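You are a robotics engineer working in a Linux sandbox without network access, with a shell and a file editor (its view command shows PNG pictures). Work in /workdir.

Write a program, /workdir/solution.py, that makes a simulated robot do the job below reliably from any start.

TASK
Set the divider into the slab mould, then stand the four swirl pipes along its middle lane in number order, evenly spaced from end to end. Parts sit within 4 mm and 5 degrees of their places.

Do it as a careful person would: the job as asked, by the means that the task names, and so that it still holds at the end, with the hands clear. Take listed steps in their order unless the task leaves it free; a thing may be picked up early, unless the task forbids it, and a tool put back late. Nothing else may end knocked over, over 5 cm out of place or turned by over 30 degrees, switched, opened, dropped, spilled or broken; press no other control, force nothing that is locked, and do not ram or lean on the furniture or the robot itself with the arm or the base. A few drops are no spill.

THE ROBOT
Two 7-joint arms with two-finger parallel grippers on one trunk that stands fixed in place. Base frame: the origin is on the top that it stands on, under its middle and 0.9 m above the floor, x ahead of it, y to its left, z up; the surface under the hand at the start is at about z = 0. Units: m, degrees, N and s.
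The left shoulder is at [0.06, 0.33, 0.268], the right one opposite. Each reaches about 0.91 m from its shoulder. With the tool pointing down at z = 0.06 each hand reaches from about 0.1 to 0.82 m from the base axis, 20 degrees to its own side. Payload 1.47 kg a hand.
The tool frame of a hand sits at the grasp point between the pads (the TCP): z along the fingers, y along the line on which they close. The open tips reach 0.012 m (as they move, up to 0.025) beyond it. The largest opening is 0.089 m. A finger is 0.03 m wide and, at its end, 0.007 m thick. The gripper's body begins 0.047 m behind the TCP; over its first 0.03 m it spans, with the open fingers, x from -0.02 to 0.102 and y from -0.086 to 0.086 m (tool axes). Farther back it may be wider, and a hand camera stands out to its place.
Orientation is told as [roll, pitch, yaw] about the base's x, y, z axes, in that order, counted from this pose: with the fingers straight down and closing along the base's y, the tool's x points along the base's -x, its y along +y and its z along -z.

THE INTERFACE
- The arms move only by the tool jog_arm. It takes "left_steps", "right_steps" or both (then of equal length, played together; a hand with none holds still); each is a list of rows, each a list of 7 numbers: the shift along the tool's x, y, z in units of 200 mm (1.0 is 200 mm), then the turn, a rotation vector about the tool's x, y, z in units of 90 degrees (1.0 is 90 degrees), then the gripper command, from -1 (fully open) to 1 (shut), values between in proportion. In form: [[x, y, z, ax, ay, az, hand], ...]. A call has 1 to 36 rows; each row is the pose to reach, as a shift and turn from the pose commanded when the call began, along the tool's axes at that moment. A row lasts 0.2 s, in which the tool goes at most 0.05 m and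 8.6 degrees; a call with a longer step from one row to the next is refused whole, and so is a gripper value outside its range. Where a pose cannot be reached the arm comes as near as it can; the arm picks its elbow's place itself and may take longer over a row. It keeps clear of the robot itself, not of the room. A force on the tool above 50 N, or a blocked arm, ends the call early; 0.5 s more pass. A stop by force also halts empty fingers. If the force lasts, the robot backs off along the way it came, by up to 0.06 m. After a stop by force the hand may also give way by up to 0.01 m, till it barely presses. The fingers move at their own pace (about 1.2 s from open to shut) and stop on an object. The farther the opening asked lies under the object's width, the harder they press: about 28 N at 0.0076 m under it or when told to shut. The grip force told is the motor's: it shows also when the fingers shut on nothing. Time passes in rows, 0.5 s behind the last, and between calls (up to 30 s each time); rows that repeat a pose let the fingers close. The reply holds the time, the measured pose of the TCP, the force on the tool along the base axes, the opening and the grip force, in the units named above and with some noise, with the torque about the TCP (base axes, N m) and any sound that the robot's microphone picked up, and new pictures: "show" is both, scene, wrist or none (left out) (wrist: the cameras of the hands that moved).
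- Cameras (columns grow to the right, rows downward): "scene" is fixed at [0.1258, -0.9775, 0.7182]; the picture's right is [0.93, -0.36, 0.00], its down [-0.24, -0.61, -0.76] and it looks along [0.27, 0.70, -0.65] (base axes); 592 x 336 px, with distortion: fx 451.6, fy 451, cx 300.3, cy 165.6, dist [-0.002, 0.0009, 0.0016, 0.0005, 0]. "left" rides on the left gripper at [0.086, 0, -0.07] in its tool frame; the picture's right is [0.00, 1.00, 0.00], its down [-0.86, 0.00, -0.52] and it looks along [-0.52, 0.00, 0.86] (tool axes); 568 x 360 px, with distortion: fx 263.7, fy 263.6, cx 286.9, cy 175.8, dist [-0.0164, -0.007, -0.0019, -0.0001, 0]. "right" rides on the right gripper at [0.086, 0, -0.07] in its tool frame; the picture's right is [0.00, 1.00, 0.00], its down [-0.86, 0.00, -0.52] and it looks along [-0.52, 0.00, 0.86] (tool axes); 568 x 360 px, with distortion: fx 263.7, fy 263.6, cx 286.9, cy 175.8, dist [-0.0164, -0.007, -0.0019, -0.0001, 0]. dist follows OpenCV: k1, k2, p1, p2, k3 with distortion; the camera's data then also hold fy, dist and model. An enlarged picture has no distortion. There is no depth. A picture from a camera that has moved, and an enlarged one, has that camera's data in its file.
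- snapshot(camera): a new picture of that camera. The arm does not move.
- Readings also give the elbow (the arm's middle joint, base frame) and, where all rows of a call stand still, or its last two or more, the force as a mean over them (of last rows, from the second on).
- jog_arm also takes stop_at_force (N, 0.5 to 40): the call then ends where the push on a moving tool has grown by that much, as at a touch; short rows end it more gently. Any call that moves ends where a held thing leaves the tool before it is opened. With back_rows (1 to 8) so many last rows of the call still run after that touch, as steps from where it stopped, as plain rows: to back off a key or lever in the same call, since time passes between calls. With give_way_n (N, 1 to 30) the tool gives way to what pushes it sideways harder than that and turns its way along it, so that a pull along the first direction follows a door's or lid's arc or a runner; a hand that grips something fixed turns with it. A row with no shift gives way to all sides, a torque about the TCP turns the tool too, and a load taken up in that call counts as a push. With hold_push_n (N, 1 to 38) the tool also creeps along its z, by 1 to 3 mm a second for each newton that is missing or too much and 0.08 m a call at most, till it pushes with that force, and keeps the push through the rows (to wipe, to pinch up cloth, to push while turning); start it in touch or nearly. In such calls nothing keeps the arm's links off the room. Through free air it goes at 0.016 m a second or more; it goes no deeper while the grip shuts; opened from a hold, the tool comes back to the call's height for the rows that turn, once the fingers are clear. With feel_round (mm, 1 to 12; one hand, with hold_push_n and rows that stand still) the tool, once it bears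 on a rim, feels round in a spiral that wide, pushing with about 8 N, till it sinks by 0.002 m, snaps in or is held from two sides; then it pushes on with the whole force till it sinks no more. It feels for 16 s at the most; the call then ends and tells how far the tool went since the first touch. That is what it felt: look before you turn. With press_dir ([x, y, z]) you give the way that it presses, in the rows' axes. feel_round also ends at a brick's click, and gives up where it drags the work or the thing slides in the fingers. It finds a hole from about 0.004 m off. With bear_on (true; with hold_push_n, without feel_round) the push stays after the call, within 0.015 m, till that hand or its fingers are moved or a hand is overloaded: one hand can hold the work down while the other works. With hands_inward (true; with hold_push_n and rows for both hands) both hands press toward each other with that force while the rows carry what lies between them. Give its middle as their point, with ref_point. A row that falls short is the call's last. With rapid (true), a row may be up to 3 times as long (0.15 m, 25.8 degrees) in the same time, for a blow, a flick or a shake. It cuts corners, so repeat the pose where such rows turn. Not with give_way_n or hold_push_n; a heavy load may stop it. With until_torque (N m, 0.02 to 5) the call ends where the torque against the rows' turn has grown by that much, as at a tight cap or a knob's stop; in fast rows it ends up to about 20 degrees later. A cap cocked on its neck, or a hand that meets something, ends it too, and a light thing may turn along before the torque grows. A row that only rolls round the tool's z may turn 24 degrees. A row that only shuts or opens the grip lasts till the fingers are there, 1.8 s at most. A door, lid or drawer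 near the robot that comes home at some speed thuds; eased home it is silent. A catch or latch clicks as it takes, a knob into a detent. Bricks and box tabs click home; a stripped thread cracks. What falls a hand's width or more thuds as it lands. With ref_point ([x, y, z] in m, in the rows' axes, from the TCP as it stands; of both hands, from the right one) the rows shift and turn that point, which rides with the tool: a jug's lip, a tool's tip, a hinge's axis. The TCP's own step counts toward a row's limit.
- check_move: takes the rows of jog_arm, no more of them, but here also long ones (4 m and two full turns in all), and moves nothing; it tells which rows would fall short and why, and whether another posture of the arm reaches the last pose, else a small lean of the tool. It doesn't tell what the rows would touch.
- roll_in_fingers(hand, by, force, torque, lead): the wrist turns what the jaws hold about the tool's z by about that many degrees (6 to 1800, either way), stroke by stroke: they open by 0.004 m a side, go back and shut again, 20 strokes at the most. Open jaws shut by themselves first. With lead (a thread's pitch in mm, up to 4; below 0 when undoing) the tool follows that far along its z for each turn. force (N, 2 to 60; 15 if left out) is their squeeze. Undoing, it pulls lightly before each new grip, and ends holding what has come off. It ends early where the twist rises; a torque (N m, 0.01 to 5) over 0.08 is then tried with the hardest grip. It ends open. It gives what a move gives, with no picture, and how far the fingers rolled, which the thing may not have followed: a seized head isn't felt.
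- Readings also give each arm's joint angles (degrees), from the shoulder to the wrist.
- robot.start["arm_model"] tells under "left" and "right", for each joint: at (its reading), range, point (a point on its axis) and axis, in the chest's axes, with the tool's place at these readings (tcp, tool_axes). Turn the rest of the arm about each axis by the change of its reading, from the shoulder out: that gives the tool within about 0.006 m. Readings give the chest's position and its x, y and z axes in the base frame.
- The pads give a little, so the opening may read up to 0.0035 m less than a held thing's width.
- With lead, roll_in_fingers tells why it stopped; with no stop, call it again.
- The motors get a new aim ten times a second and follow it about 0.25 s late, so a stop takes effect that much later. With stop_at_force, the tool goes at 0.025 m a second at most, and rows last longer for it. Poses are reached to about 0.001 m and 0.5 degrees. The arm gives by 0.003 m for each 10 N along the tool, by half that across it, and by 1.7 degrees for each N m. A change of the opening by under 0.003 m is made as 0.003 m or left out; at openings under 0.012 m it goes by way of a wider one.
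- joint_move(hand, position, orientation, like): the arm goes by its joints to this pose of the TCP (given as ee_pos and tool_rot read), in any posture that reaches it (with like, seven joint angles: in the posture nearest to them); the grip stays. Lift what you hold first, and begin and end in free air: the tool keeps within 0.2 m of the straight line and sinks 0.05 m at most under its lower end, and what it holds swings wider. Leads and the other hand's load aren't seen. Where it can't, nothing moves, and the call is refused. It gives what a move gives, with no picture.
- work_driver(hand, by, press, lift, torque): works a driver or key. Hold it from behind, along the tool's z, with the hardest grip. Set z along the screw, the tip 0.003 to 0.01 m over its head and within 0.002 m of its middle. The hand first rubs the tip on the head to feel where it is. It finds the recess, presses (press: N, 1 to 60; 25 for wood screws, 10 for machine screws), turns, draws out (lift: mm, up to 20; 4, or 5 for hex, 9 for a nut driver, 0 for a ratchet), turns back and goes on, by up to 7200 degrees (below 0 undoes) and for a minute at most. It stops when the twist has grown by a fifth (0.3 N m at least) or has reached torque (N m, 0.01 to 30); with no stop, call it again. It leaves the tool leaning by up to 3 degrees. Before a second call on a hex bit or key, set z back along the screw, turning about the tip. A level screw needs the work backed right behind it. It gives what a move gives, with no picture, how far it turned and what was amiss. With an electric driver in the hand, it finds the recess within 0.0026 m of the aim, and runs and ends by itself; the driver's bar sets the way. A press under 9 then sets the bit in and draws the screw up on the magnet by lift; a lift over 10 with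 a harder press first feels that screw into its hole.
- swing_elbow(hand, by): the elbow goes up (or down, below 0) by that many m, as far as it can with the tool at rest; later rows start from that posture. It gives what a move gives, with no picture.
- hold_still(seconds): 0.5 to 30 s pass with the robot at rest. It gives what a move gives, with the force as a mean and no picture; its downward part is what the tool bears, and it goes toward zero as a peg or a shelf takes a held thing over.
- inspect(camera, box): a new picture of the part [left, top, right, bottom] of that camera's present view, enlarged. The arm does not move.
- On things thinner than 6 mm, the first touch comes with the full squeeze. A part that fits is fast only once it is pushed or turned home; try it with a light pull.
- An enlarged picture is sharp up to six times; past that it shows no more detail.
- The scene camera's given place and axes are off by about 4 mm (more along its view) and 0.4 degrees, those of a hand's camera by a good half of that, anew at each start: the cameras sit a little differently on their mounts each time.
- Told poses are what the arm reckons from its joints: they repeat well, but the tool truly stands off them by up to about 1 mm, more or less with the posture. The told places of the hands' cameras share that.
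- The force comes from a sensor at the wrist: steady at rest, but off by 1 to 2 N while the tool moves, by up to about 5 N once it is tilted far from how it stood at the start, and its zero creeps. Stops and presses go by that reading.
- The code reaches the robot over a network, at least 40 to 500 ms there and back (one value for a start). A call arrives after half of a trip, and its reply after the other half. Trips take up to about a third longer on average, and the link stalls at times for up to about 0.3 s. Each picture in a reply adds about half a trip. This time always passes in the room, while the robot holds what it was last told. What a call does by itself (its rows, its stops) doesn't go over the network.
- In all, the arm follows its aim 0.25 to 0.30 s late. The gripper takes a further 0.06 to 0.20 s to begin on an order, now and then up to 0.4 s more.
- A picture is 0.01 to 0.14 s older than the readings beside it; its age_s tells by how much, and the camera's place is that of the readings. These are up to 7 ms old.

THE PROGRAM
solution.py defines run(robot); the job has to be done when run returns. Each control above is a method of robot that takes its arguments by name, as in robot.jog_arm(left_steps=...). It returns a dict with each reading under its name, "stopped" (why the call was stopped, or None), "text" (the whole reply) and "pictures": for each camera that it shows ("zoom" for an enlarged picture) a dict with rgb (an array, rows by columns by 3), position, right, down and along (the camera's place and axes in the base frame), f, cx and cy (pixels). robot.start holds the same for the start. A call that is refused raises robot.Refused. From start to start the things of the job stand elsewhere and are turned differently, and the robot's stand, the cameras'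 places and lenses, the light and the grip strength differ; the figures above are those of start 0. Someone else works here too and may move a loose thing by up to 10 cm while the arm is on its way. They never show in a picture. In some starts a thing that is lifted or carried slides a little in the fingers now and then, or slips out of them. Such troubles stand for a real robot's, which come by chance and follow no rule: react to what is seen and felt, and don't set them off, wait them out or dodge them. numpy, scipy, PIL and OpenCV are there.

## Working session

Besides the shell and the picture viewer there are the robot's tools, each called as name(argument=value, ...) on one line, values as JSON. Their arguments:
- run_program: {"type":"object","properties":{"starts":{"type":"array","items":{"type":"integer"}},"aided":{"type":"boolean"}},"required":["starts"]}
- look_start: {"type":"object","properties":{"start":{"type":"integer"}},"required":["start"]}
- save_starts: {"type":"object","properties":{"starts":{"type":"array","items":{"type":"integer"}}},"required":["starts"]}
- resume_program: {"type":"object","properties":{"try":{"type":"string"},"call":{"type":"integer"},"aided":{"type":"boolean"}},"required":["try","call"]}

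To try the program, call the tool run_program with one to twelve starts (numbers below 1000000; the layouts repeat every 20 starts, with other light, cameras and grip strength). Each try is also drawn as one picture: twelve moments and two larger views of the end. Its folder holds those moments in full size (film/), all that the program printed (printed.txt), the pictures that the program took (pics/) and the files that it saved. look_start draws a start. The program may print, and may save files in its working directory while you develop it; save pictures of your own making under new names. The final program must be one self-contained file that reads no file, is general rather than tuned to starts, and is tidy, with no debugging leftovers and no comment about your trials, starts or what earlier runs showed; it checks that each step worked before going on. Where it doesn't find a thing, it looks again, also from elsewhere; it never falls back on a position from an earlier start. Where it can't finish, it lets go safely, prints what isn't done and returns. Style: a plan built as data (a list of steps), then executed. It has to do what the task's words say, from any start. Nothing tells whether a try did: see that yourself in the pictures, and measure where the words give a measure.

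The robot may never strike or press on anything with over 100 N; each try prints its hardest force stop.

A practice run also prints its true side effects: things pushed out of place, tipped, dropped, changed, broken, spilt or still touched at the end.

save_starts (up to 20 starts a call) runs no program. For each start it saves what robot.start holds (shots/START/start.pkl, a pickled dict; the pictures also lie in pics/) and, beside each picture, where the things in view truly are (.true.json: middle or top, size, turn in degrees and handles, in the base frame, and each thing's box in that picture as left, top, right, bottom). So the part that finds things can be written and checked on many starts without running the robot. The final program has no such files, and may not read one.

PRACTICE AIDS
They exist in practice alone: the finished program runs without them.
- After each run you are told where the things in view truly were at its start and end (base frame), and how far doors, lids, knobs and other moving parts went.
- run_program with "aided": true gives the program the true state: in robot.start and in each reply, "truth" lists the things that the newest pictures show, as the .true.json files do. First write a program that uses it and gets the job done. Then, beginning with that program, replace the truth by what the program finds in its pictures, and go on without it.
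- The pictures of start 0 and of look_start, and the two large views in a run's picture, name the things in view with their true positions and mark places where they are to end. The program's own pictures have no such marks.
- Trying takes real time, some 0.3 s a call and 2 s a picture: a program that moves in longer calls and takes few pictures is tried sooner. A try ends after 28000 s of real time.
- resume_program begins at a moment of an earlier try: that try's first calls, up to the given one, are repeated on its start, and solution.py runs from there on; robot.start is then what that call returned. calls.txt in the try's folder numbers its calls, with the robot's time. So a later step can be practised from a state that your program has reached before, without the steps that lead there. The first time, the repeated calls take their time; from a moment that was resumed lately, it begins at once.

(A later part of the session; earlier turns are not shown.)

```bash
cd /workdir && md5sum solution.py && wc -l solution.py dev/p*.py && ls runs/027_start219 && cat runs/027_start219/printed.txt && cat runs/027_start219/calls.txt | head -120
```

```text
f92d7ad78cc326d95a80bb8d0875a225  solution.py
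  1183 solution.py
   333 dev/p1_geometry.py
   243 dev/p2_vision.py
   141 dev/p3_arm.py
   466 dev/p4_job.py
    21 dev/polar.py
  2387 total
calls.txt
film
film.png
pics
printed.txt
solution.py
set the divider into the mould: it slipped out of the fingers
set the divider into the mould: the divider is not to be seen
set the divider into the mould: the divider is not to be seen
set the divider into the mould: the divider is not to be seen
set the divider into the mould: the divider is not to be seen
set the divider into the mould: the divider is not to be seen
set the divider into the mould: the divider is not to be seen
set the divider into the mould: the divider is not to be seen
Not done: set the divider into the mould; stand pipe 1 in the middle lane; stand pipe 2 in the middle lane; stand pipe 3 in the middle lane; stand pipe 4 in the middle lane
1 2.7 s jog_arm
2 6.7 s jog_arm
3 7.0 s inspect
4 9.8 s jog_arm
5 10.1 s inspect
6 19.6 s jog_arm
7 19.9 s inspect
8 23.5 s jog_arm
9 23.7 s inspect
10 27.3 s jog_arm
11 27.6 s inspect
12 30.5 s jog_arm
13 35.3 s jog_arm
14 39.9 s jog_arm
15 42.1 s joint_move
16 46.9 s jog_arm
17 51.6 s jog_arm
18 51.9 s inspect
19 55.4 s jog_arm
20 55.7 s inspect
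21 59.3 s jog_arm
22 59.6 s inspect
23 65.2 s jog_arm
24 65.4 s inspect
25 68.0 s jog_arm
26 68.3 s inspect
27 70.0 s jog_arm
28 70.3 s inspect
29 74.1 s jog_arm
30 74.4 s inspect
31 77.8 s jog_arm
32 80.4 s jog_arm
33 83.6 s jog_arm
34 86.0 s jog_arm
35 88.8 s hold_still
36 91.4 s jog_arm
37 91.7 s inspect
38 94.4 s jog_arm
39 94.7 s inspect
40 96.9 s jog_arm
41 97.2 s inspect
42 102.7 s jog_arm
43 103.0 s inspect
44 105.2 s jog_arm
45 105.5 s inspect
46 110.9 s jog_arm
47 111.2 s inspect
48 114.5 s jog_arm
49 114.8 s inspect
50 120.4 s jog_arm
51 120.6 s inspect
52 127.9 s jog_arm
53 128.1 s inspect
54 132.2 s jog_arm
55 132.5 s inspect
56 138.4 s jog_arm
57 138.7 s inspect
58 142.9 s jog_arm
59 143.1 s inspect
60 150.3 s jog_arm
61 150.6 s inspect
62 153.8 s hold_still
63 157.9 s jog_arm
64 158.2 s inspect
65 162.6 s jog_arm
66 163.0 s inspect
67 166.7 s jog_arm
68 170.9 s jog_arm
69 173.1 s joint_move
70 177.2 s jog_arm
71 177.4 s inspect
72 185.3 s jog_arm
73 185.6 s inspect
74 190.9 s jog_arm
75 191.2 s inspect
76 194.5 s jog_arm
77 194.8 s inspect
78 200.6 s jog_arm
79 200.9 s inspect
80 207.0 s jog_arm
81 207.3 s inspect
82 213.2 s jog_arm
83 213.5 s inspect
84 217.7 s jog_arm
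85 218.0 s inspect
86 224.3 s hold_still
87 228.1 s jog_arm
88 228.3 s inspect
89 230.9 s jog_arm
90 231.3 s inspect
91 233.4 s jog_arm
92 233.7 s inspect
93 238.9 s jog_arm
94 239.2 s inspect
95 241.4 s jog_arm
96 241.7 s inspect
97 246.8 s jog_arm
98 247.1 s inspect
99 250.3 s jog_arm
100 250.6 s inspect
101 256.4 s jog_arm
102 256.7 s inspect
103 263.1 s jog_arm
104 263.3 s inspect
105 269.4 s jog_arm
106 269.7 s inspect
107 273.9 s jog_arm
108 274.2 s inspect
109 279.7 s jog_arm
110 283.8 s jog_arm
111 285.1 s joint_move
112 289.3 s jog_arm
113 289.6 s inspect
114 292.8 s hold_still
115 297.2 s jog_arm
116 297.5 s inspect
117 302.4 s jog_arm
118 306.5 s jog_arm
119 307.5 s joint_move
120 311.9 s jog_arm
```

View /workdir/runs/027_start219/film.png

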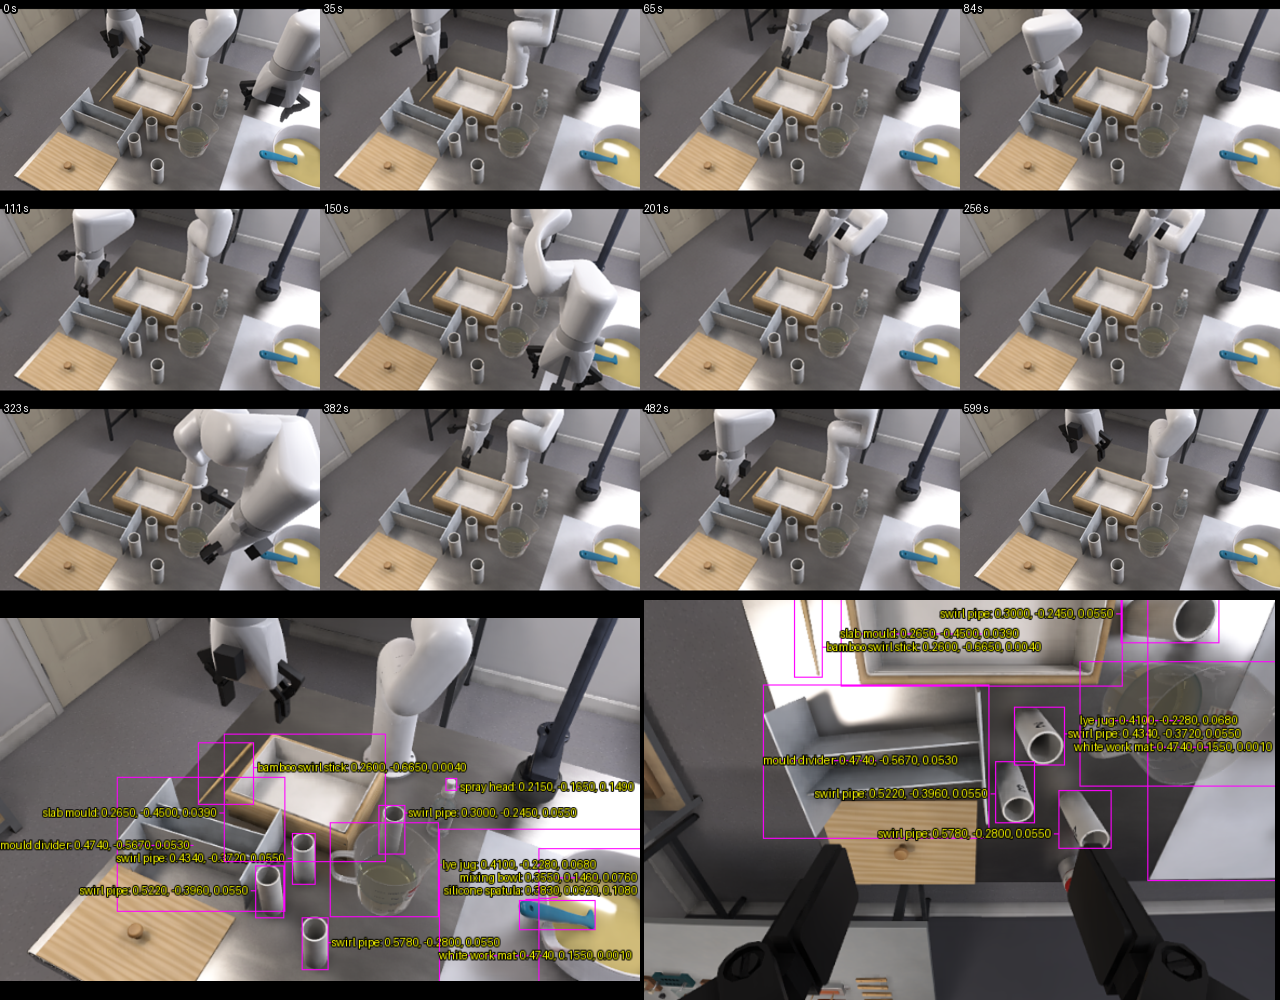

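```bash
cd /workdir && cat dev/p1_geometry.py
```

```text
"""Set the divider into the slab mould and stand the four swirl pipes along its middle lane.

The right hand does the work and its camera does the looking. Every part is found by fitting
its edges to the pictures. Lengths are in metres, angles in degrees, poses are 4 x 4 matrices.
"""
import contextlib
import copy
import itertools
from collections import namedtuple

import cv2
import numpy as np
from scipy.ndimage import maximum_filter
from scipy.optimize import linear_sum_assignment
from scipy.spatial.transform import Rotation

# The parts. Each has its origin under its middle, x along its length and z up.
MOULD_INSIDE = (0.1272, 0.0910)         # half length and half width within the liner
MOULD_LINER = (0.1295, 0.0935)
MOULD_OUTSIDE = (0.140, 0.105)
MOULD_FLOOR, MOULD_WOOD, MOULD_RIM = 0.011, 0.0725, 0.077
SHEET = 0.003                           # thickness of the divider's walls and end plates
LANE = (0.1225, 0.0255)                 # half length and half width of the middle lane
PLATE_HALF_WIDTH, PLATE_HEIGHT, WALL_HEIGHT = 0.089, 0.100, 0.0845
PIPE_RADIUS, PIPE_BORE, PIPE_LENGTH = 0.021, 0.018, 0.110
JUG_RADIUS, JUG_HEIGHT = 0.0645, 0.135  # of the lye jug's rim
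DIGIT_BAND = (0.074, 0.099)             # the heights between which a pipe bears its number
DIGIT_STROKES = {                       # millimetres to the right of the digit's axis and below its top
    1: [(-4.5, 4.2), (0.7, 1.4), (0.7, 15.8), (-4.5, 15.8), (5.0, 15.8)],
    2: [(-4.2, 4.2), (-2.5, 1.7), (0, 1.2), (3, 2), (4.2, 4.7), (3, 7.5), (-2.5, 12), (-4.5, 15.8), (5, 15.8)],
    3: [(-4.2, 4), (-2.5, 1.7), (0, 1.2), (3, 2), (4.2, 4.5), (2.8, 7.3), (-1, 8.2), (3, 9.2), (4.6, 12),
        (3.3, 15), (0, 15.9), (-3, 15.2), (-4.6, 12.7)],
    4: [(3, 16), (3, 1.2), (1.8, 1.2), (-5.3, 12.2), (5.5, 12.2)],
}

# The hand.
SHOULDER = np.array([0.06, -0.33, 0.268])
ARM_LENGTH, WRIST_BEHIND, WRIST_ASIDE = 0.635, 0.247, 0.076
FULL_OPENING = 0.089
CAMERA_AT = np.array([0.086, 0.0, -0.07])
CAMERA_LOOKS = np.array([-0.515, 0.0, 0.857])
FINGERS_DOWN = np.diag([-1.0, 1.0, -1.0, 1.0])
TRAVEL_HEIGHT = 0.20                    # the least height of the empty hand on its way

X, Y, Z = np.eye(3)


# ---------------------------------------------------------------- geometry

def shift(x=0.0, y=0.0, z=0.0):
    pose = np.eye(4)
    pose[:3, 3] = x, y, z
    return pose


def turn(axis, degrees):
    pose = np.eye(4)
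    pose[:3, :3] = cv2.Rodrigues(np.radians(degrees) * np.asarray(axis, float))[0]
    return pose


def nudge(change):
    """The pose given by a shift and a rotation vector in radians."""
    pose = shift(*change[:3])
    pose[:3, :3] = cv2.Rodrigues(np.asarray(change[3:], float))[0]
    return pose


def inverse(pose):
    return np.linalg.inv(pose)


def carried(pose, points):
    return points @ pose[:3, :3].T + pose[:3, 3]


def unit(vectors):
    return vectors / np.maximum(np.linalg.norm(vectors, axis=-1, keepdims=True), 1e-12)


def wrapped(degrees, about=0.0):
    return (degrees - about + 180.0) % 360.0 - 180.0 + about


def heading(pose):
    """How far a roughly upright pose is turned about the vertical."""
    return np.degrees(np.arctan2(pose[1, 0] - pose[0, 1], pose[0, 0] + pose[1, 1]))


def lean(pose):
    return np.degrees(np.arccos(np.clip(pose[2, 2], -1.0, 1.0)))


def raised(pose, height):
    """The same pose at another height."""
    return shift(z=height - pose[2, 3]) @ pose


def apart(first, second):
    """The distance and the angle between two poses."""
    change = inverse(first) @ second
    return np.linalg.norm(change[:3, 3]), np.degrees(Rotation.from_matrix(change[:3, :3]).magnitude())


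def blend(first, second, share):
    change = inverse(first) @ second
    return first @ nudge(share * np.r_[change[:3, 3], Rotation.from_matrix(change[:3, :3]).as_rotvec()])


def near(first, second, distance, angle):
    return bool(np.all(np.array(apart(first, second)) < (distance, angle)))


def tool_pose(position, yaw, pitch=0.0):
    """Fingers down at a heading; a positive pitch brings the camera's view toward the vertical."""
    return shift(*position) @ turn(Z, yaw) @ turn(Y, pitch) @ FINGERS_DOWN


def boxes_hide(boxes, eye, points):
    """Which points lie behind one of the boxes (low corner, high corner), seen from the eye."""
    rays = np.where(np.abs(points - eye) < 1e-9, 1e-9, points - eye)
    hidden = np.zeros(len(points), bool)
    for low, high in boxes:
        crossings = np.array([low + 0.0003 - eye, high - 0.0003 - eye])[:, None] / rays
        enters, leaves = crossings.min(0).max(1), crossings.max(0).min(1)
        hidden |= (enters < leaves) & (enters < 1.0) & (leaves > 0.0)
    return hidden


def mirrored(low, high, axis):
    """A box and its mirror image along an axis."""
    low, high, flip = np.array(low), np.array(high), 1.0 - 2.0 * axis
    return [(low, high), (np.minimum(low * flip, high * flip), np.maximum(low * flip, high * flip))]


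def fingertip(opening):
    """How far the fingertips reach beyond the grasp point."""
    return 0.025 - 0.013 * (opening / FULL_OPENING) ** 2


def finger_boxes(opening):
    half, tip = opening / 2, fingertip(opening)
    return (mirrored([-0.016, half, tip - 0.025], [0.016, half + 0.009, tip], Y)
            + mirrored([-0.017, half, tip - 0.045], [0.017, half + 0.018, tip - 0.025], Y)
            + mirrored([-0.020, half, -0.080], [0.020, half + 0.042, tip - 0.045], Y))


def clearance(tool, opening, points):
    """The least gap between the points and the hand, on its way straight down to this pose."""
    boxes = finger_boxes(opening) + [([-0.022, -0.086, -0.077], [0.102, 0.086, -0.047]),
                                     ([-0.048, -0.086, -0.250], [0.110, 0.086, -0.077])]
    seen = carried(inverse(tool), np.vstack([points - z * Z for z in (0.0, 0.02, 0.04, 0.07)]))
    return min(np.linalg.norm(seen - np.clip(seen, low, high), axis=1).min() for low, high in boxes)


# ---------------------------------------------------------------- the parts

BRIGHTNESS, BLUE, WOOD, GRAIN = range(4)
CHANNELS = np.array([[1 / 3, 1 / 3, 1 / 3], [0.0, 0.0, 1.0], [1.0, 0.0, -1.0]], np.float32)

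# Points on edges, the edges' directions, the side on which the channel is higher (zero: either).
Edges = namedtuple("Edges", "points tangents higher channel")


def joined(pieces):
    return Edges(*map(np.concatenate, zip(*pieces)))


def line(start, end, higher=0 * X, channel=BRIGHTNESS):
    start, end = np.array(start), np.array(end)
    count = int(np.linalg.norm(end - start) / 0.004)
    points = start + np.outer((np.arange(count) + 0.5) / count, end - start)
    return Edges(points, np.tile(unit(end - start), (count, 1)), np.tile(higher, (count, 1)),
                 np.full(count, channel))


def rectangle(half, z, outward, channel):
    """The sides of a level rectangle, short of its corners."""
    a, b = half
    return joined([side for s in (-1, 1) for side in (
        line([0.008 - a, s * b, z], [a - 0.008, s * b, z], outward * s * Y, channel),
        line([s * a, 0.008 - b, z], [s * a, b - 0.008, z], outward * s * X, channel))])


def circle(radius, z, outward=0.0, angles=np.arange(0.0, 360.0, 7.5)):
    spokes = np.outer(np.cos(np.radians(angles)), X) + np.outer(np.sin(np.radians(angles)), Y)
    return Edges(radius * spokes + z * Z, np.cross(Z, spokes), outward * spokes,
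                 np.full(len(angles), BRIGHTNESS))


def bar(half, z):
    """The outline of a level bar. Crosswise edges past its ends count against longer straight lines."""
    past = joined([line([s * (half[0] + 0.005), t * half[1], z], [s * (half[0] + 0.035), t * half[1], z])
                   for s in (-1, 1) for t in (-1, 1)])
    return joined([rectangle(half, z, 0, BRIGHTNESS), past._replace(tangents=np.cross(Z, past.tangents))])


def tube(radius, height):
    """Points on the wall of an upright tube."""
    angles = np.arange(0.0, 360.0, np.degrees(0.006 / radius))
    return np.vstack([circle(radius, z, angles=angles).points for z in np.linspace(0.0, height, 14)])


class Part:
    """A thing at a pose; the subclasses give its shape in its own frame."""
    boxes = []
    yaws = np.arange(45.0, 225.0, 4.0)  # the headings at which it is searched for
    support = 0.0                       # the share of its edges that the last fit found

    def __init__(self, pose):
        self.pose = pose

    def at(self, pose):
        other = copy.copy(self)
        other.pose = pose
        return other

    @property
    def middle(self):
        return carried(self.pose, self.height / 2 * Z)

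    def edges(self, eye):
        return self.outline

    def flat_on(self, floor):
        """The nearest pose in which the part rests flat on a floor."""
        return shift(*self.middle[:2], floor) @ turn(Z, heading(self.pose))

    def hides(self, eye, points):
        back = inverse(self.pose)
        return boxes_hide(self.boxes, carried(back, eye), carried(back, points))

    def cloud(self):
        """Points that fill the part, for keeping clear of it."""
        grids = [np.meshgrid(*(np.linspace(a, b, int((b - a) / 0.008) + 2) for a, b in zip(*box)))
                 for box in self.boxes]
        return carried(self.pose, np.vstack([np.reshape(grid, (3, -1)).T for grid in grids]))


class Mould(Part):
    name, height, sure = "mould", MOULD_RIM, 0.45
    boxes = (mirrored([MOULD_INSIDE[0], -MOULD_OUTSIDE[1], 0], [*MOULD_OUTSIDE, MOULD_WOOD], X)
             + mirrored([-MOULD_OUTSIDE[0], MOULD_INSIDE[1], 0], [*MOULD_OUTSIDE, MOULD_WOOD], Y))
    outline = joined([rectangle(MOULD_INSIDE, MOULD_RIM, 1, BRIGHTNESS),
                      rectangle(MOULD_LINER, MOULD_RIM, -1, BLUE),
                      rectangle(MOULD_OUTSIDE, MOULD_WOOD, -1, WOOD)])


class Divider(Part):
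    name, height, sure = "divider", PLATE_HEIGHT, 0.55
    width, opening = 2 * (LANE[1] + SHEET), FULL_OPENING
    boxes = (mirrored([LANE[0], -PLATE_HALF_WIDTH, 0], [LANE[0] + SHEET, PLATE_HALF_WIDTH, PLATE_HEIGHT], X)
             + mirrored([-LANE[0], LANE[1], 0], [LANE[0], LANE[1] + SHEET, WALL_HEIGHT], Y))
    outline = joined([edge for s in (-1, 1) for out, side in ((0.0, s), (SHEET, -s)) for edge in (
        line([s * (LANE[0] + out), -0.085, PLATE_HEIGHT], [s * (LANE[0] + out), 0.085, PLATE_HEIGHT], side * X),
        line([-0.116, s * (LANE[1] + out), WALL_HEIGHT], [0.116, s * (LANE[1] + out), WALL_HEIGHT], side * Y))])
    feet = joined([line([-0.116, s * LANE[1], 0], [0.116, s * LANE[1], 0]) for s in (-1, 1)])

    def edges(self, eye):
        """The top edges, and from close by also the middle lane's lower edges."""
        return joined([self.outline, self.feet]) if eye[2] < 0.18 else self.outline


class Pipe(Part):
    name, height, sure = "pipe", PIPE_LENGTH, 0.7
    width, opening = 2 * PIPE_RADIUS, 0.052
    outline = joined([circle(PIPE_RADIUS, PIPE_LENGTH), circle(PIPE_BORE, PIPE_LENGTH)])
    lying_outline = bar((PIPE_LENGTH / 2, PIPE_RADIUS), PIPE_RADIUS)
    number = None

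    @property
    def lying(self):
        return 45 < lean(self.pose) < 135

    def flat_on(self, floor):
        axis = self.pose[:3, 2]
        level = unit(axis * ([1, 1, 0] if self.lying else Z))
        righting = nudge(np.r_[0 * X, np.cross(axis, level)]) @ shift(*-self.middle) @ self.pose
        return shift(*self.middle[:2], floor + (PIPE_RADIUS if self.lying else PIPE_LENGTH / 2)) @ righting

    def edges(self, eye):
        """The two flanks, and at each end the whole rim or the arc that faces the eye."""
        facing = np.degrees(np.arctan2(eye[1], eye[0]))
        aside = max(np.hypot(*eye[:2]), PIPE_RADIUS)
        spread = np.degrees(np.arccos(PIPE_RADIUS / aside))
        pieces = []
        if spread > 30:
            for foot in circle(PIPE_RADIUS, 0.0, angles=[facing - spread, facing + spread]).points:
                pieces.append(line(foot + 0.004 * Z, foot + (PIPE_LENGTH - 0.004) * Z))
        for z, beyond in ((0.0, -eye[2]), (PIPE_LENGTH, eye[2] - PIPE_LENGTH)):
            if beyond > 0.15 * aside:
                pieces += [circle(PIPE_RADIUS, z), circle(PIPE_BORE, z, outward=1.0)]
            elif spread > 30:
                pieces.append(circle(PIPE_RADIUS, z, angles=facing + np.arange(7.5 - spread, spread, 7.5)))
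        return joined(pieces)

    def hides(self, eye, points):
        back = inverse(self.pose)
        eye, rays = carried(back, eye), (points - eye) @ back[:3, :3].T + 1e-9
        ends = np.sort((np.array([0.0005, PIPE_LENGTH - 0.0005]) - eye[2]) / rays[:, 2:], axis=1)
        first, last = np.maximum(ends[:, 0], 0.0), np.minimum(ends[:, 1], 1.0)
        nearest = np.clip(-(rays[:, :2] @ eye[:2]) / (rays[:, :2] ** 2).sum(1), first, last)
        miss = np.linalg.norm(eye[:2] + nearest[:, None] * rays[:, :2], axis=1)
        return (first < last) & (miss < PIPE_RADIUS - 0.0005)

    def cloud(self):
        return carried(self.pose, tube(PIPE_RADIUS, PIPE_LENGTH))


class Jug(Part):
    """The clear jug that stands among the pipes; it is only kept clear of."""
    name, height, sure, yaws = "jug", JUG_HEIGHT, 0.3, [0.0]
    outline = circle(JUG_RADIUS, JUG_HEIGHT, angles=np.arange(0.0, 360.0, 4.0))

    def cloud(self):
        return carried(self.pose, tube(JUG_RADIUS + 0.008, JUG_HEIGHT + 0.004))




def upended(pose):
    """The pose of a pipe that fills the same room with its ends swapped."""
    return pose @ shift(z=PIPE_LENGTH) @ turn(X, 180)


def lying_at(spot, yaw):
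    """The pose of a pipe that lies on the bench with its top end toward a heading."""
    return shift(*spot[:2], PIPE_RADIUS) @ turn(Z, yaw) @ turn(Y, 90) @ shift(z=-PIPE_LENGTH / 2)


def pointing(pose):
    """The heading of a lying pipe's top end."""
    return np.degrees(np.arctan2(pose[1, 2], pose[0, 2]))
```

```bash
cd /workdir && cat dev/p2_vision.py dev/p3_arm.py
```

```text
# ---------------------------------------------------------------- seeing

class View:
    """A picture of the hand camera. `mount` is the correction of the camera's told place."""

    def __init__(self, picture, tool, opening, mount):
        self.tool, self.opening, self.mount = tool, opening, mount
        self.told = shift(*picture["position"])
        self.told[:3, :3] = Rotation.from_matrix(
            np.column_stack([picture["right"], picture["down"], picture["along"]])).as_matrix()
        self.f = picture["f"]
        self.centre = np.array([picture["cx"], picture["cy"]]) - 0.5
        self.size = np.array(picture["rgb"].shape[1::-1])
        light = np.log(cv2.GaussianBlur(picture["rgb"].astype(np.float32), (0, 0), 0.9) + 12.0)
        channels = light @ CHANNELS.T
        slope = np.gradient(channels[..., BRIGHTNESS], axis=1)
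        grain = cv2.medianBlur(cv2.convertScaleAbs(slope - cv2.blur(slope, (7, 7)), alpha=4000), 31) / 4000
        self.channels = np.dstack([channels, grain]).astype(np.float32)

    @property
    def eye(self):
        return carried(self.told, self.mount[:3])

    def project(self, points, change=0.0):
        """The points' pixels and the pixels per metre there."""
        seen = carried(inverse(self.told @ nudge(self.mount + change)), points)
        scale = self.f / np.maximum(seen[..., 2], 0.005)
        return seen[..., :2] * scale[..., None] + self.centre, scale

    def sample(self, pixels):
        pixels = np.clip(pixels, -10, 2000).astype(np.float32)
        return cv2.remap(self.channels, pixels, None, cv2.INTER_LINEAR, borderMode=cv2.BORDER_REPLICATE)

    def shows(self, points, things=()):
        """Which points are in the picture and behind neither the fingers nor one of the things."""
        pixels = self.project(points)[0]
        shown = ((pixels > 3) & (pixels < self.size - 4)).all(1)
        back = inverse(self.tool)
        fingers = [(low - 0.001, high + 0.002) for low, high in finger_boxes(self.opening)]
        shown[shown] = ~boxes_hide(fingers, carried(back, self.eye), carried(back, points[shown]))
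        for thing in things:
            shown[shown] = ~thing.hides(self.eye, points[shown])
        return shown


# Where the edges were found in a view, and how clearly each stands out from the grain (0 to 1).
Match = namedtuple("Match", "view points tangents normals pixels clarity")


def match_edges(part, view, reach, others):
    """Looks across each visible edge of the part, up to `reach` away, for that edge in the picture."""
    edges = part.edges(carried(inverse(part.pose), view.eye))
    shown = view.shows(carried(part.pose, edges.points), [part, *others])
    if shown.sum() < 3:
        return None
    points, tangents, higher, channel = (field[shown] for field in edges)
    pixels, scale = view.project(carried(part.pose, points))
    along = unit(view.project(carried(part.pose, points + 1e-4 * tangents))[0] - pixels)
    normals = along[:, ::-1] * [-1, 1]
    sense = np.sign(((view.project(carried(part.pose, points + 1e-4 * higher))[0] - pixels) * normals).sum(1))

    steps = np.linspace(-1.0, 1.0, 41)
    span = np.maximum(reach * scale, 2.5)
    probes = pixels[:, None] + (span[:, None] * steps)[..., None] * normals[:, None]
    slope = sum(side * view.sample(probes + side * normals[:, None] + aside * along[:, None])
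                for side in (-1, 1) for aside in (-2, 0, 2)) / 6
    rows = np.arange(len(points))
    slope = slope[rows, :, channel]
    slope = np.where(sense[:, None] == 0, np.abs(slope), slope * sense[:, None])
    before, here, after = slope[:, :-2], slope[:, 1:-1], slope[:, 2:]
    faint = 0.004 + 3.0 * view.sample(pixels[:, None])[..., GRAIN]
    clarity = ((here >= before) & (here > after) & (here > 0)) * here ** 4 / (here ** 4 + faint ** 4)
    best = (clarity * np.sqrt(np.abs(here)) * np.exp(-steps[1:-1] ** 2)).argmax(1)
    before, here, after = before[rows, best], here[rows, best], after[rows, best]
    between = np.clip((after - before) / np.maximum(2 * (2 * here - before - after), 1e-9), -0.5, 0.5)
    offsets = span * (steps[best + 1] + between * (steps[1] - steps[0]))
    return Match(view, points, tangents, normals, pixels + offsets[:, None] * normals, clarity[rows, best])


def misses(match, pose, change=0.0):
    """How far, in metres, the edges at this pose lie from the matched ones, and the size of a pixel."""
    pixels, scale = match.view.project(carried(pose, match.points), change)
    return ((pixels - match.pixels) * match.normals).sum(1) / scale, 1 / scale


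def freedom(shifts, turns):
    return np.r_[shifts, np.radians(turns)]


ON_A_SURFACE = freedom([0.003, 0.003, 1e-5], [1e-3, 1e-3, 3.0])
PROPPED_UP = freedom([0.004, 0.004, 0.004], [3.0, 3.0, 3.0])
IN_THE_FINGERS = freedom([0.0003, 0.001, 0.008], [0.5, 2.0, 0.5])
UNMOVED = freedom([0.0002, 0.0002, 1e-5], [1e-3, 1e-3, 0.2])
MOUNT_PLAY = freedom([0.0015, 0.0015, 0.003], [0.2, 0.2, 0.2])
CLEAR_FIT = 0.8                         # the support of a fit that leaves no doubt


def fit(part, views, others=(), play=ON_A_SURFACE, frame=None, reach=0.008):
    """A copy of the part, moved until its edges lie on those in the views.

    `play` says how far it may plausibly shift and turn about the axes of `frame` (else level ones).
    Its support is the share of edges found, in the direction where that share is smallest.
    """
    part = part.at(part.pose)
    part.support = 0.0
    frame = shift(*part.middle) if frame is None else frame
    within, change = inverse(frame) @ part.pose, np.zeros(6)
    for span in np.geomspace(reach, 0.0012, 5):
        matches = [m for m in (match_edges(part, view, span, others) for view in views) if m]
        if not matches:
            return part
        change = solve(lambda c: [misses(m, frame @ nudge(c) @ within) for m in matches],
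                       matches, change, play, span)
        part.pose = frame @ nudge(change) @ within
    miss, pixel = np.hstack([misses(m, part.pose) for m in matches])
    agree = np.hstack([m.clarity for m in matches]) * (np.abs(miss) < np.maximum(0.0007, 1.5 * pixel))
    directions = np.vstack([m.tangents for m in matches]) ** 2
    overall = agree.sum() / max(len(agree), 30)
    part.support = min(overall, *((agree @ directions + 6 * overall) / (directions.sum(0) + 6)))
    return part


def support_of(part):
    return part.support


def measure(part, views, others, floor):
    """The best of ever freer fits: flat on the floor close by, farther off, and propped up on something."""
    flat = part.at(part.flat_on(floor))
    best = fit(flat, views, others, reach=0.003)
    if best.support < CLEAR_FIT:
        best = max(best, fit(fit(flat, views, others), views, others, reach=0.003), key=support_of)
    if best.support < CLEAR_FIT - 0.1:
        for start in (part, best):
            propped = fit(fit(start, views, others, PROPPED_UP), views, others, PROPPED_UP, reach=0.004)
            if propped.support > CLEAR_FIT:
                return propped
    return best


def solve(errors, matches, values, play, span):
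    """Robust Gauss-Newton steps; a picture counts as no more than a dozen independent readings."""
    trust = np.hstack([m.clarity * min(1.0, 12 / len(m.clarity)) for m in matches]) / 0.0003 ** 2
    for _ in range(3):
        miss, pixel = np.hstack(errors(values))
        slopes = np.column_stack([(np.hstack(errors(values + step))[0] - miss) / 1e-5
                                  for step in 1e-5 * np.eye(len(values))])
        weights = trust / (1 + (miss / np.maximum(span / 2, 1.2 * pixel)) ** 2) ** 2
        values = values - np.linalg.solve((slopes.T * weights) @ slopes + np.diag(play ** -2.0),
                                          slopes.T @ (weights * miss) + values / play ** 2)
    return values


def calibrate(sightings, mount, things):
    """Corrects the camera's mount so that all views of each part agree: (part, views) pairs."""
    play = np.hstack([MOUNT_PLAY] + [freedom([0.02, 0.02, 0.0003], [0.05, 0.05, 10])] * len(sightings))
    values = np.r_[mount, np.zeros(6 * len(sightings))]
    frames = [part.pose for part, _ in sightings]
    for span in (0.006, 0.004, 0.003, 0.002, 0.0012):
        pairs = [(k, match_edges(part, view, span, [t for t in things if t is not part]))
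                 for k, (part, views) in enumerate(sightings) for view in views]
        pairs = [(k, m) for k, m in pairs if m]
        values = solve(lambda v: [misses(m, frames[k] @ nudge(v[6 * k + 6:6 * k + 12]), v[:6] - mount)
                                  for k, m in pairs], [m for _, m in pairs], values, play, span)
        mount[:] = values[:6]
        for k, (part, _) in enumerate(sightings):
            part.pose = frames[k] @ nudge(values[6 * k + 6:6 * k + 12] * [1, 1, 0, 0, 0, 1])


def edge_map(views, xs, ys, z, things=()):
    """The edges that the views agree on at one height, as complex numbers of doubled direction."""
    grid = np.stack([*np.meshgrid(xs, ys), np.full((len(ys), len(xs)), z)], -1)
    total, count = 0j, 0.0
    for view in views:
        shown = view.shows(grid.reshape(-1, 3), things).reshape(grid.shape[:2])
        down, across = np.gradient(view.sample(view.project(grid)[0])[..., BRIGHTNESS])
        slope = across + 1j * down
        total = total + shown * slope ** 2 / (np.abs(slope) ** 2 + 0.04 ** 2)
        count = count + shown
    both = (total / np.maximum(count, min(len(views), 2))).astype(np.complex64)
    both = both.view(np.float32).reshape(*both.shape, 2)
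    return cv2.GaussianBlur(both, (0, 0), 0.8) - cv2.GaussianBlur(both, (0, 0), 5.0)


def likely_poses(outline, floor, yaws, views, area, count, things=()):
    """Slides a level outline over the area (left, right, low, high) and lists where it fits best."""
    cell = 0.002
    xs, ys = np.arange(area[0], area[1], cell), np.arange(area[2], area[3], cell)
    heights = np.round(outline.points[:, 2], 4)
    maps = {z: edge_map(views, xs, ys, floor + z, things) for z in set(heights)}
    half = int(np.hypot(*outline.points[:, :2].T).max() / cell) + 2
    scores = np.zeros((len(yaws), len(ys), len(xs)), np.float32)
    for score, yaw in zip(scores, yaws):
        cells = np.round(carried(turn(Z, yaw), outline.points) / cell).astype(int) + half
        doubled = -(carried(turn(Z, yaw), outline.tangents) @ [1, 1j, 0]) ** 2
        for z, (k, component) in itertools.product(maps, enumerate((doubled.real, doubled.imag))):
            kernel = np.zeros((2 * half + 1,) * 2, np.float32)
            np.add.at(kernel, (cells[heights == z, 1], cells[heights == z, 0]), component[heights == z])
            score += cv2.filter2D(np.ascontiguousarray(maps[z][..., k]), -1, kernel,
                                  borderType=cv2.BORDER_CONSTANT)
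    best = scores.max(0)
    rows, columns = np.nonzero((best == maximum_filter(best, 11)) & (best > 0))
    return [shift(xs[columns[k]], ys[rows[k]], floor) @ turn(Z, yaws[scores[:, rows[k], columns[k]].argmax()])
            for k in np.argsort(-best[rows, columns])[:count]]




def digit_picture(strokes):
    """A digit in ink, at two cells to the millimetre."""
    paper = np.zeros((210, 160), np.float32)
    cv2.polylines(paper, [np.round(10 * np.add(strokes, (8, 2))).astype(np.int32)], False, 1.0, 30)
    return cv2.GaussianBlur(cv2.resize(paper, None, fx=0.2, fy=0.2, interpolation=cv2.INTER_AREA), (0, 0), 1.0)


def read_number(pipe, view, things):
    """Unrolls the pipe's wall and compares it with the digits, either way up.

    A number that is plainly read is noted, and the pose is turned so that it is on the +y side.
    """
    angles = np.arange(0.0, 410.0, np.degrees(0.0005 / PIPE_RADIUS))
    wall = np.array([circle(PIPE_RADIUS, z, angles=angles).points for z in np.arange(*DIGIT_BAND, 0.0005)[::-1]])
    readings = []
    for pose in (pipe.pose, upended(pipe.pose)):
        points = carried(pose, wall)
        shown = view.shows(points.reshape(-1, 3), things).reshape(wall.shape[:2])
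        shown &= faces(wall, carried(inverse(pose), view.eye), 70)
        ink = -view.sample(view.project(points)[0])[..., BRIGHTNESS]
        for number, strokes in DIGIT_STROKES.items():
            digit = digit_picture(strokes)
            seen = cv2.matchTemplate(shown.astype(np.float32), np.ones_like(digit), cv2.TM_CCORR) / digit.size
            dark = cv2.matchTemplate(ink, digit, cv2.TM_CCOEFF) / (digit.var() * digit.size)
            likeness = cv2.matchTemplate(ink, digit, cv2.TM_CCOEFF_NORMED) * (seen > 0.97) * (dark > 0.25)
            angle = angles[likeness.max(0).argmax() + digit.shape[1] // 2]
            readings.append((likeness.max(), number, pose @ turn(Z, angle - 90)))
    (second, _, _), (best, number, pose) = sorted(readings, key=lambda reading: reading[0])[-2:]
    if best > 0.8 and best > second + 0.1:
        pipe.number, pipe.pose = number, pose


def faces(wall, eye, within):
    """Which points of a pipe's wall are turned toward the eye, in the pipe's frame."""
    return (unit(wall[..., :2]) * unit(eye[:2] - wall[..., :2])).sum(-1) > np.cos(np.radians(within))
# ---------------------------------------------------------------- the hand

class Setback(Exception):
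    """A step did not work out as it should; it may be tried again."""


class Hand:
    """Moves one hand to poses in the base frame, and takes pictures with its camera."""

    def __init__(self, robot, side, mid_yaw):
        self.robot, self.side = robot, side
        self.mid_yaw = mid_yaw          # the heading in the middle of the wrist's range
        self.command = -1.0
        self.holding = False
        self.mount = np.zeros(6)
        self.lens = robot.start["pictures"][side]
        self.note(robot.start)
        self.home, self.home_joints = tool_pose([*self.position[:2], 0.36], 0), self.joints
        self.aim = self.pose            # the pose last commanded; the arm scatters a little about it

    def note(self, reply):
        self.pose = shift(*reply[self.side + "_ee_pos"])
        self.pose[:3, :3] = Rotation.from_euler("xyz", reply[self.side + "_tool_rot"], degrees=True).as_matrix()
        self.pose = self.pose @ FINGERS_DOWN
        self.opening = reply[self.side + "_grip_width"]
        self.joints = np.array(reply[self.side + "_joint angles"])

    @property
    def position(self):
        return self.pose[:3, 3]

    def path(self, start, goal, step):
        """Poses along the straight way, eased at both ends; the wrist turns within its range."""
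        yaws = [wrapped(heading(pose @ FINGERS_DOWN), self.mid_yaw) for pose in (start, goal)]
        tilts = [(turn(Z, -yaw) @ pose)[:3, :3] for yaw, pose in zip(yaws, (start, goal))]
        tilting = Rotation.from_matrix(tilts[0].T @ tilts[1]).as_rotvec(degrees=True)
        way = goal[:3, 3] - start[:3, 3]
        rows = max(np.linalg.norm(way) / step, (abs(yaws[1] - yaws[0]) + np.linalg.norm(tilting)) / 8.0)
        speeds = np.r_[0.5, np.ones(int(rows)), 0.5] if rows > 1 else np.ones(1)
        poses = []
        for share in np.cumsum(speeds) / speeds.sum():
            pose = shift(*(start[:3, 3] + share * way)) @ turn(Z, yaws[0] + share * (yaws[1] - yaws[0]))
            pose[:3, :3] = pose[:3, :3] @ tilts[0] @ turn(tilting, share)[:3, :3]
            poses.append(pose)
        return poses

    def row(self, pose):
        change = inverse(self.aim) @ pose
        twist = Rotation.from_matrix(change[:3, :3]).as_rotvec(degrees=True)
        return [*map(float, change[:3, 3] / 0.2), *map(float, twist / 90), self.command]

    def play(self, poses, **options):
        """Runs through up to 36 poses and returns why the arm stopped early, if it did."""
        reply = self.robot.jog_arm(**{self.side + "_steps": [self.row(pose) for pose in poses]}, **options)
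        self.note(reply)
        arrived = not reply["stopped"] and near(poses[-1], self.pose, 0.0025, 1.5)
        self.aim = blend(poses[-1], self.pose, 0.2) if arrived else self.pose
        if self.holding and (self.opening < 0.03 or "left the tool" in (reply["stopped"] or "")):
            self.holding = False
            raise Setback("it slipped out of the fingers")
        return reply["stopped"]

    def move(self, goal, step=0.035):
        """Goes to a pose through free air."""
        poses = self.path(self.aim, goal, step)
        if len(poses) > 36:
            self.move(poses[len(poses) // 2], step)
            poses = self.path(self.aim, goal, step)[:36]
        stopped = self.play(poses)
        if stopped:
            raise Setback(stopped)

    def rise(self, height, step=0.03):
        if self.position[2] < height - 0.002:
            self.move(raised(self.aim, height), step)

    def travel(self, goal):
        """Takes the empty hand to a pose above the things.

        The elbow wanders as the wrist turns to and fro. If it has gone far, or a joint has
        reached its end, the arm first takes up its starting posture again.
        """
        self.rise(TRAVEL_HEIGHT)
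        self.move(goal)
        if np.abs(self.joints - self.home_joints)[:5].max() > 110 or not near(self.pose, goal, 0.01, 5.0):
            self.move(self.home)
            with contextlib.suppress(self.robot.Refused):
                self.note(self.robot.joint_move(hand=self.side, position=self.home[:3, 3].tolist(),
                                                orientation=[0.0, 0.0, 0.0], like=self.home_joints.tolist()))
            self.aim = self.pose
            self.move(goal)

    def feel(self, goal, force):
        """Goes slowly toward a pose; True if it touched something on the way."""
        return self.play(self.path(self.aim, goal, 0.02), stop_at_force=force) is not None

    def set_opening(self, opening):
        self.holding = False
        command = float(np.clip(1 - 2 * opening / FULL_OPENING, -1, 1))
        if command != self.command:
            self.command = command
            self.play([self.aim] * 2)

    def grip(self, width):
        """Shuts the fingers on a thing of this width."""
        self.command = 1.0
        self.play([self.aim] * 2)
        if abs(self.opening - width) > 0.005:
            raise Setback("the fingers did not close on it")
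        self.holding = True

    def look(self, around=None):
        """A picture of the whole view, or one enlarged to the given points."""
        size = np.array(self.lens["rgb"].shape[1::-1])
        middle, half = size / 2, size / 2
        if around is not None:
            seen = carried(inverse(self.pose), around) - CAMERA_AT
            depth = np.maximum(seen @ CAMERA_LOOKS, 0.005)
            pixels = (np.column_stack([seen @ Y, seen @ np.cross(CAMERA_LOOKS, Y)]) / depth[:, None]
                      * self.lens["f"] + [self.lens["cx"], self.lens["cy"]])
            low, high = np.clip(pixels.min(0) - 8, 0, size), np.clip(pixels.max(0) + 8, 0, size)
            half = size / 2 * max(((high - low) / size).max(), 0.2)
            middle = np.clip((low + high) / 2, half, size - half)
        box = [int(round(edge)) for edge in np.r_[middle - half, middle + half]]
        picture = self.robot.inspect(camera=self.side, box=box)["pictures"]["zoom"]
        return View(picture, self.pose, self.opening, self.mount)


def viewpoint(eye, yaw, pitch=0.0):
    """The tool pose that has the camera at `eye`."""
    return tool_pose(eye, yaw, pitch) @ shift(*-CAMERA_AT)




def comfortable(tool):
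    """Whether the right arm takes this pose without stretching, cramping or over-twisting."""
    shoulder = carried(inverse(tool), SHOULDER)
    stretch = np.hypot(shoulder[2] + WRIST_BEHIND, np.hypot(*shoulder[:2]) - WRIST_ASIDE)
    room = min(np.hypot(*(point - SHOULDER)[:2]) for point in carried(tool, np.array([0 * X, CAMERA_AT])))
    return stretch < ARM_LENGTH and room > 0.17 and 40 <= heading(tool @ FINGERS_DOWN) % 360 <= 280
```

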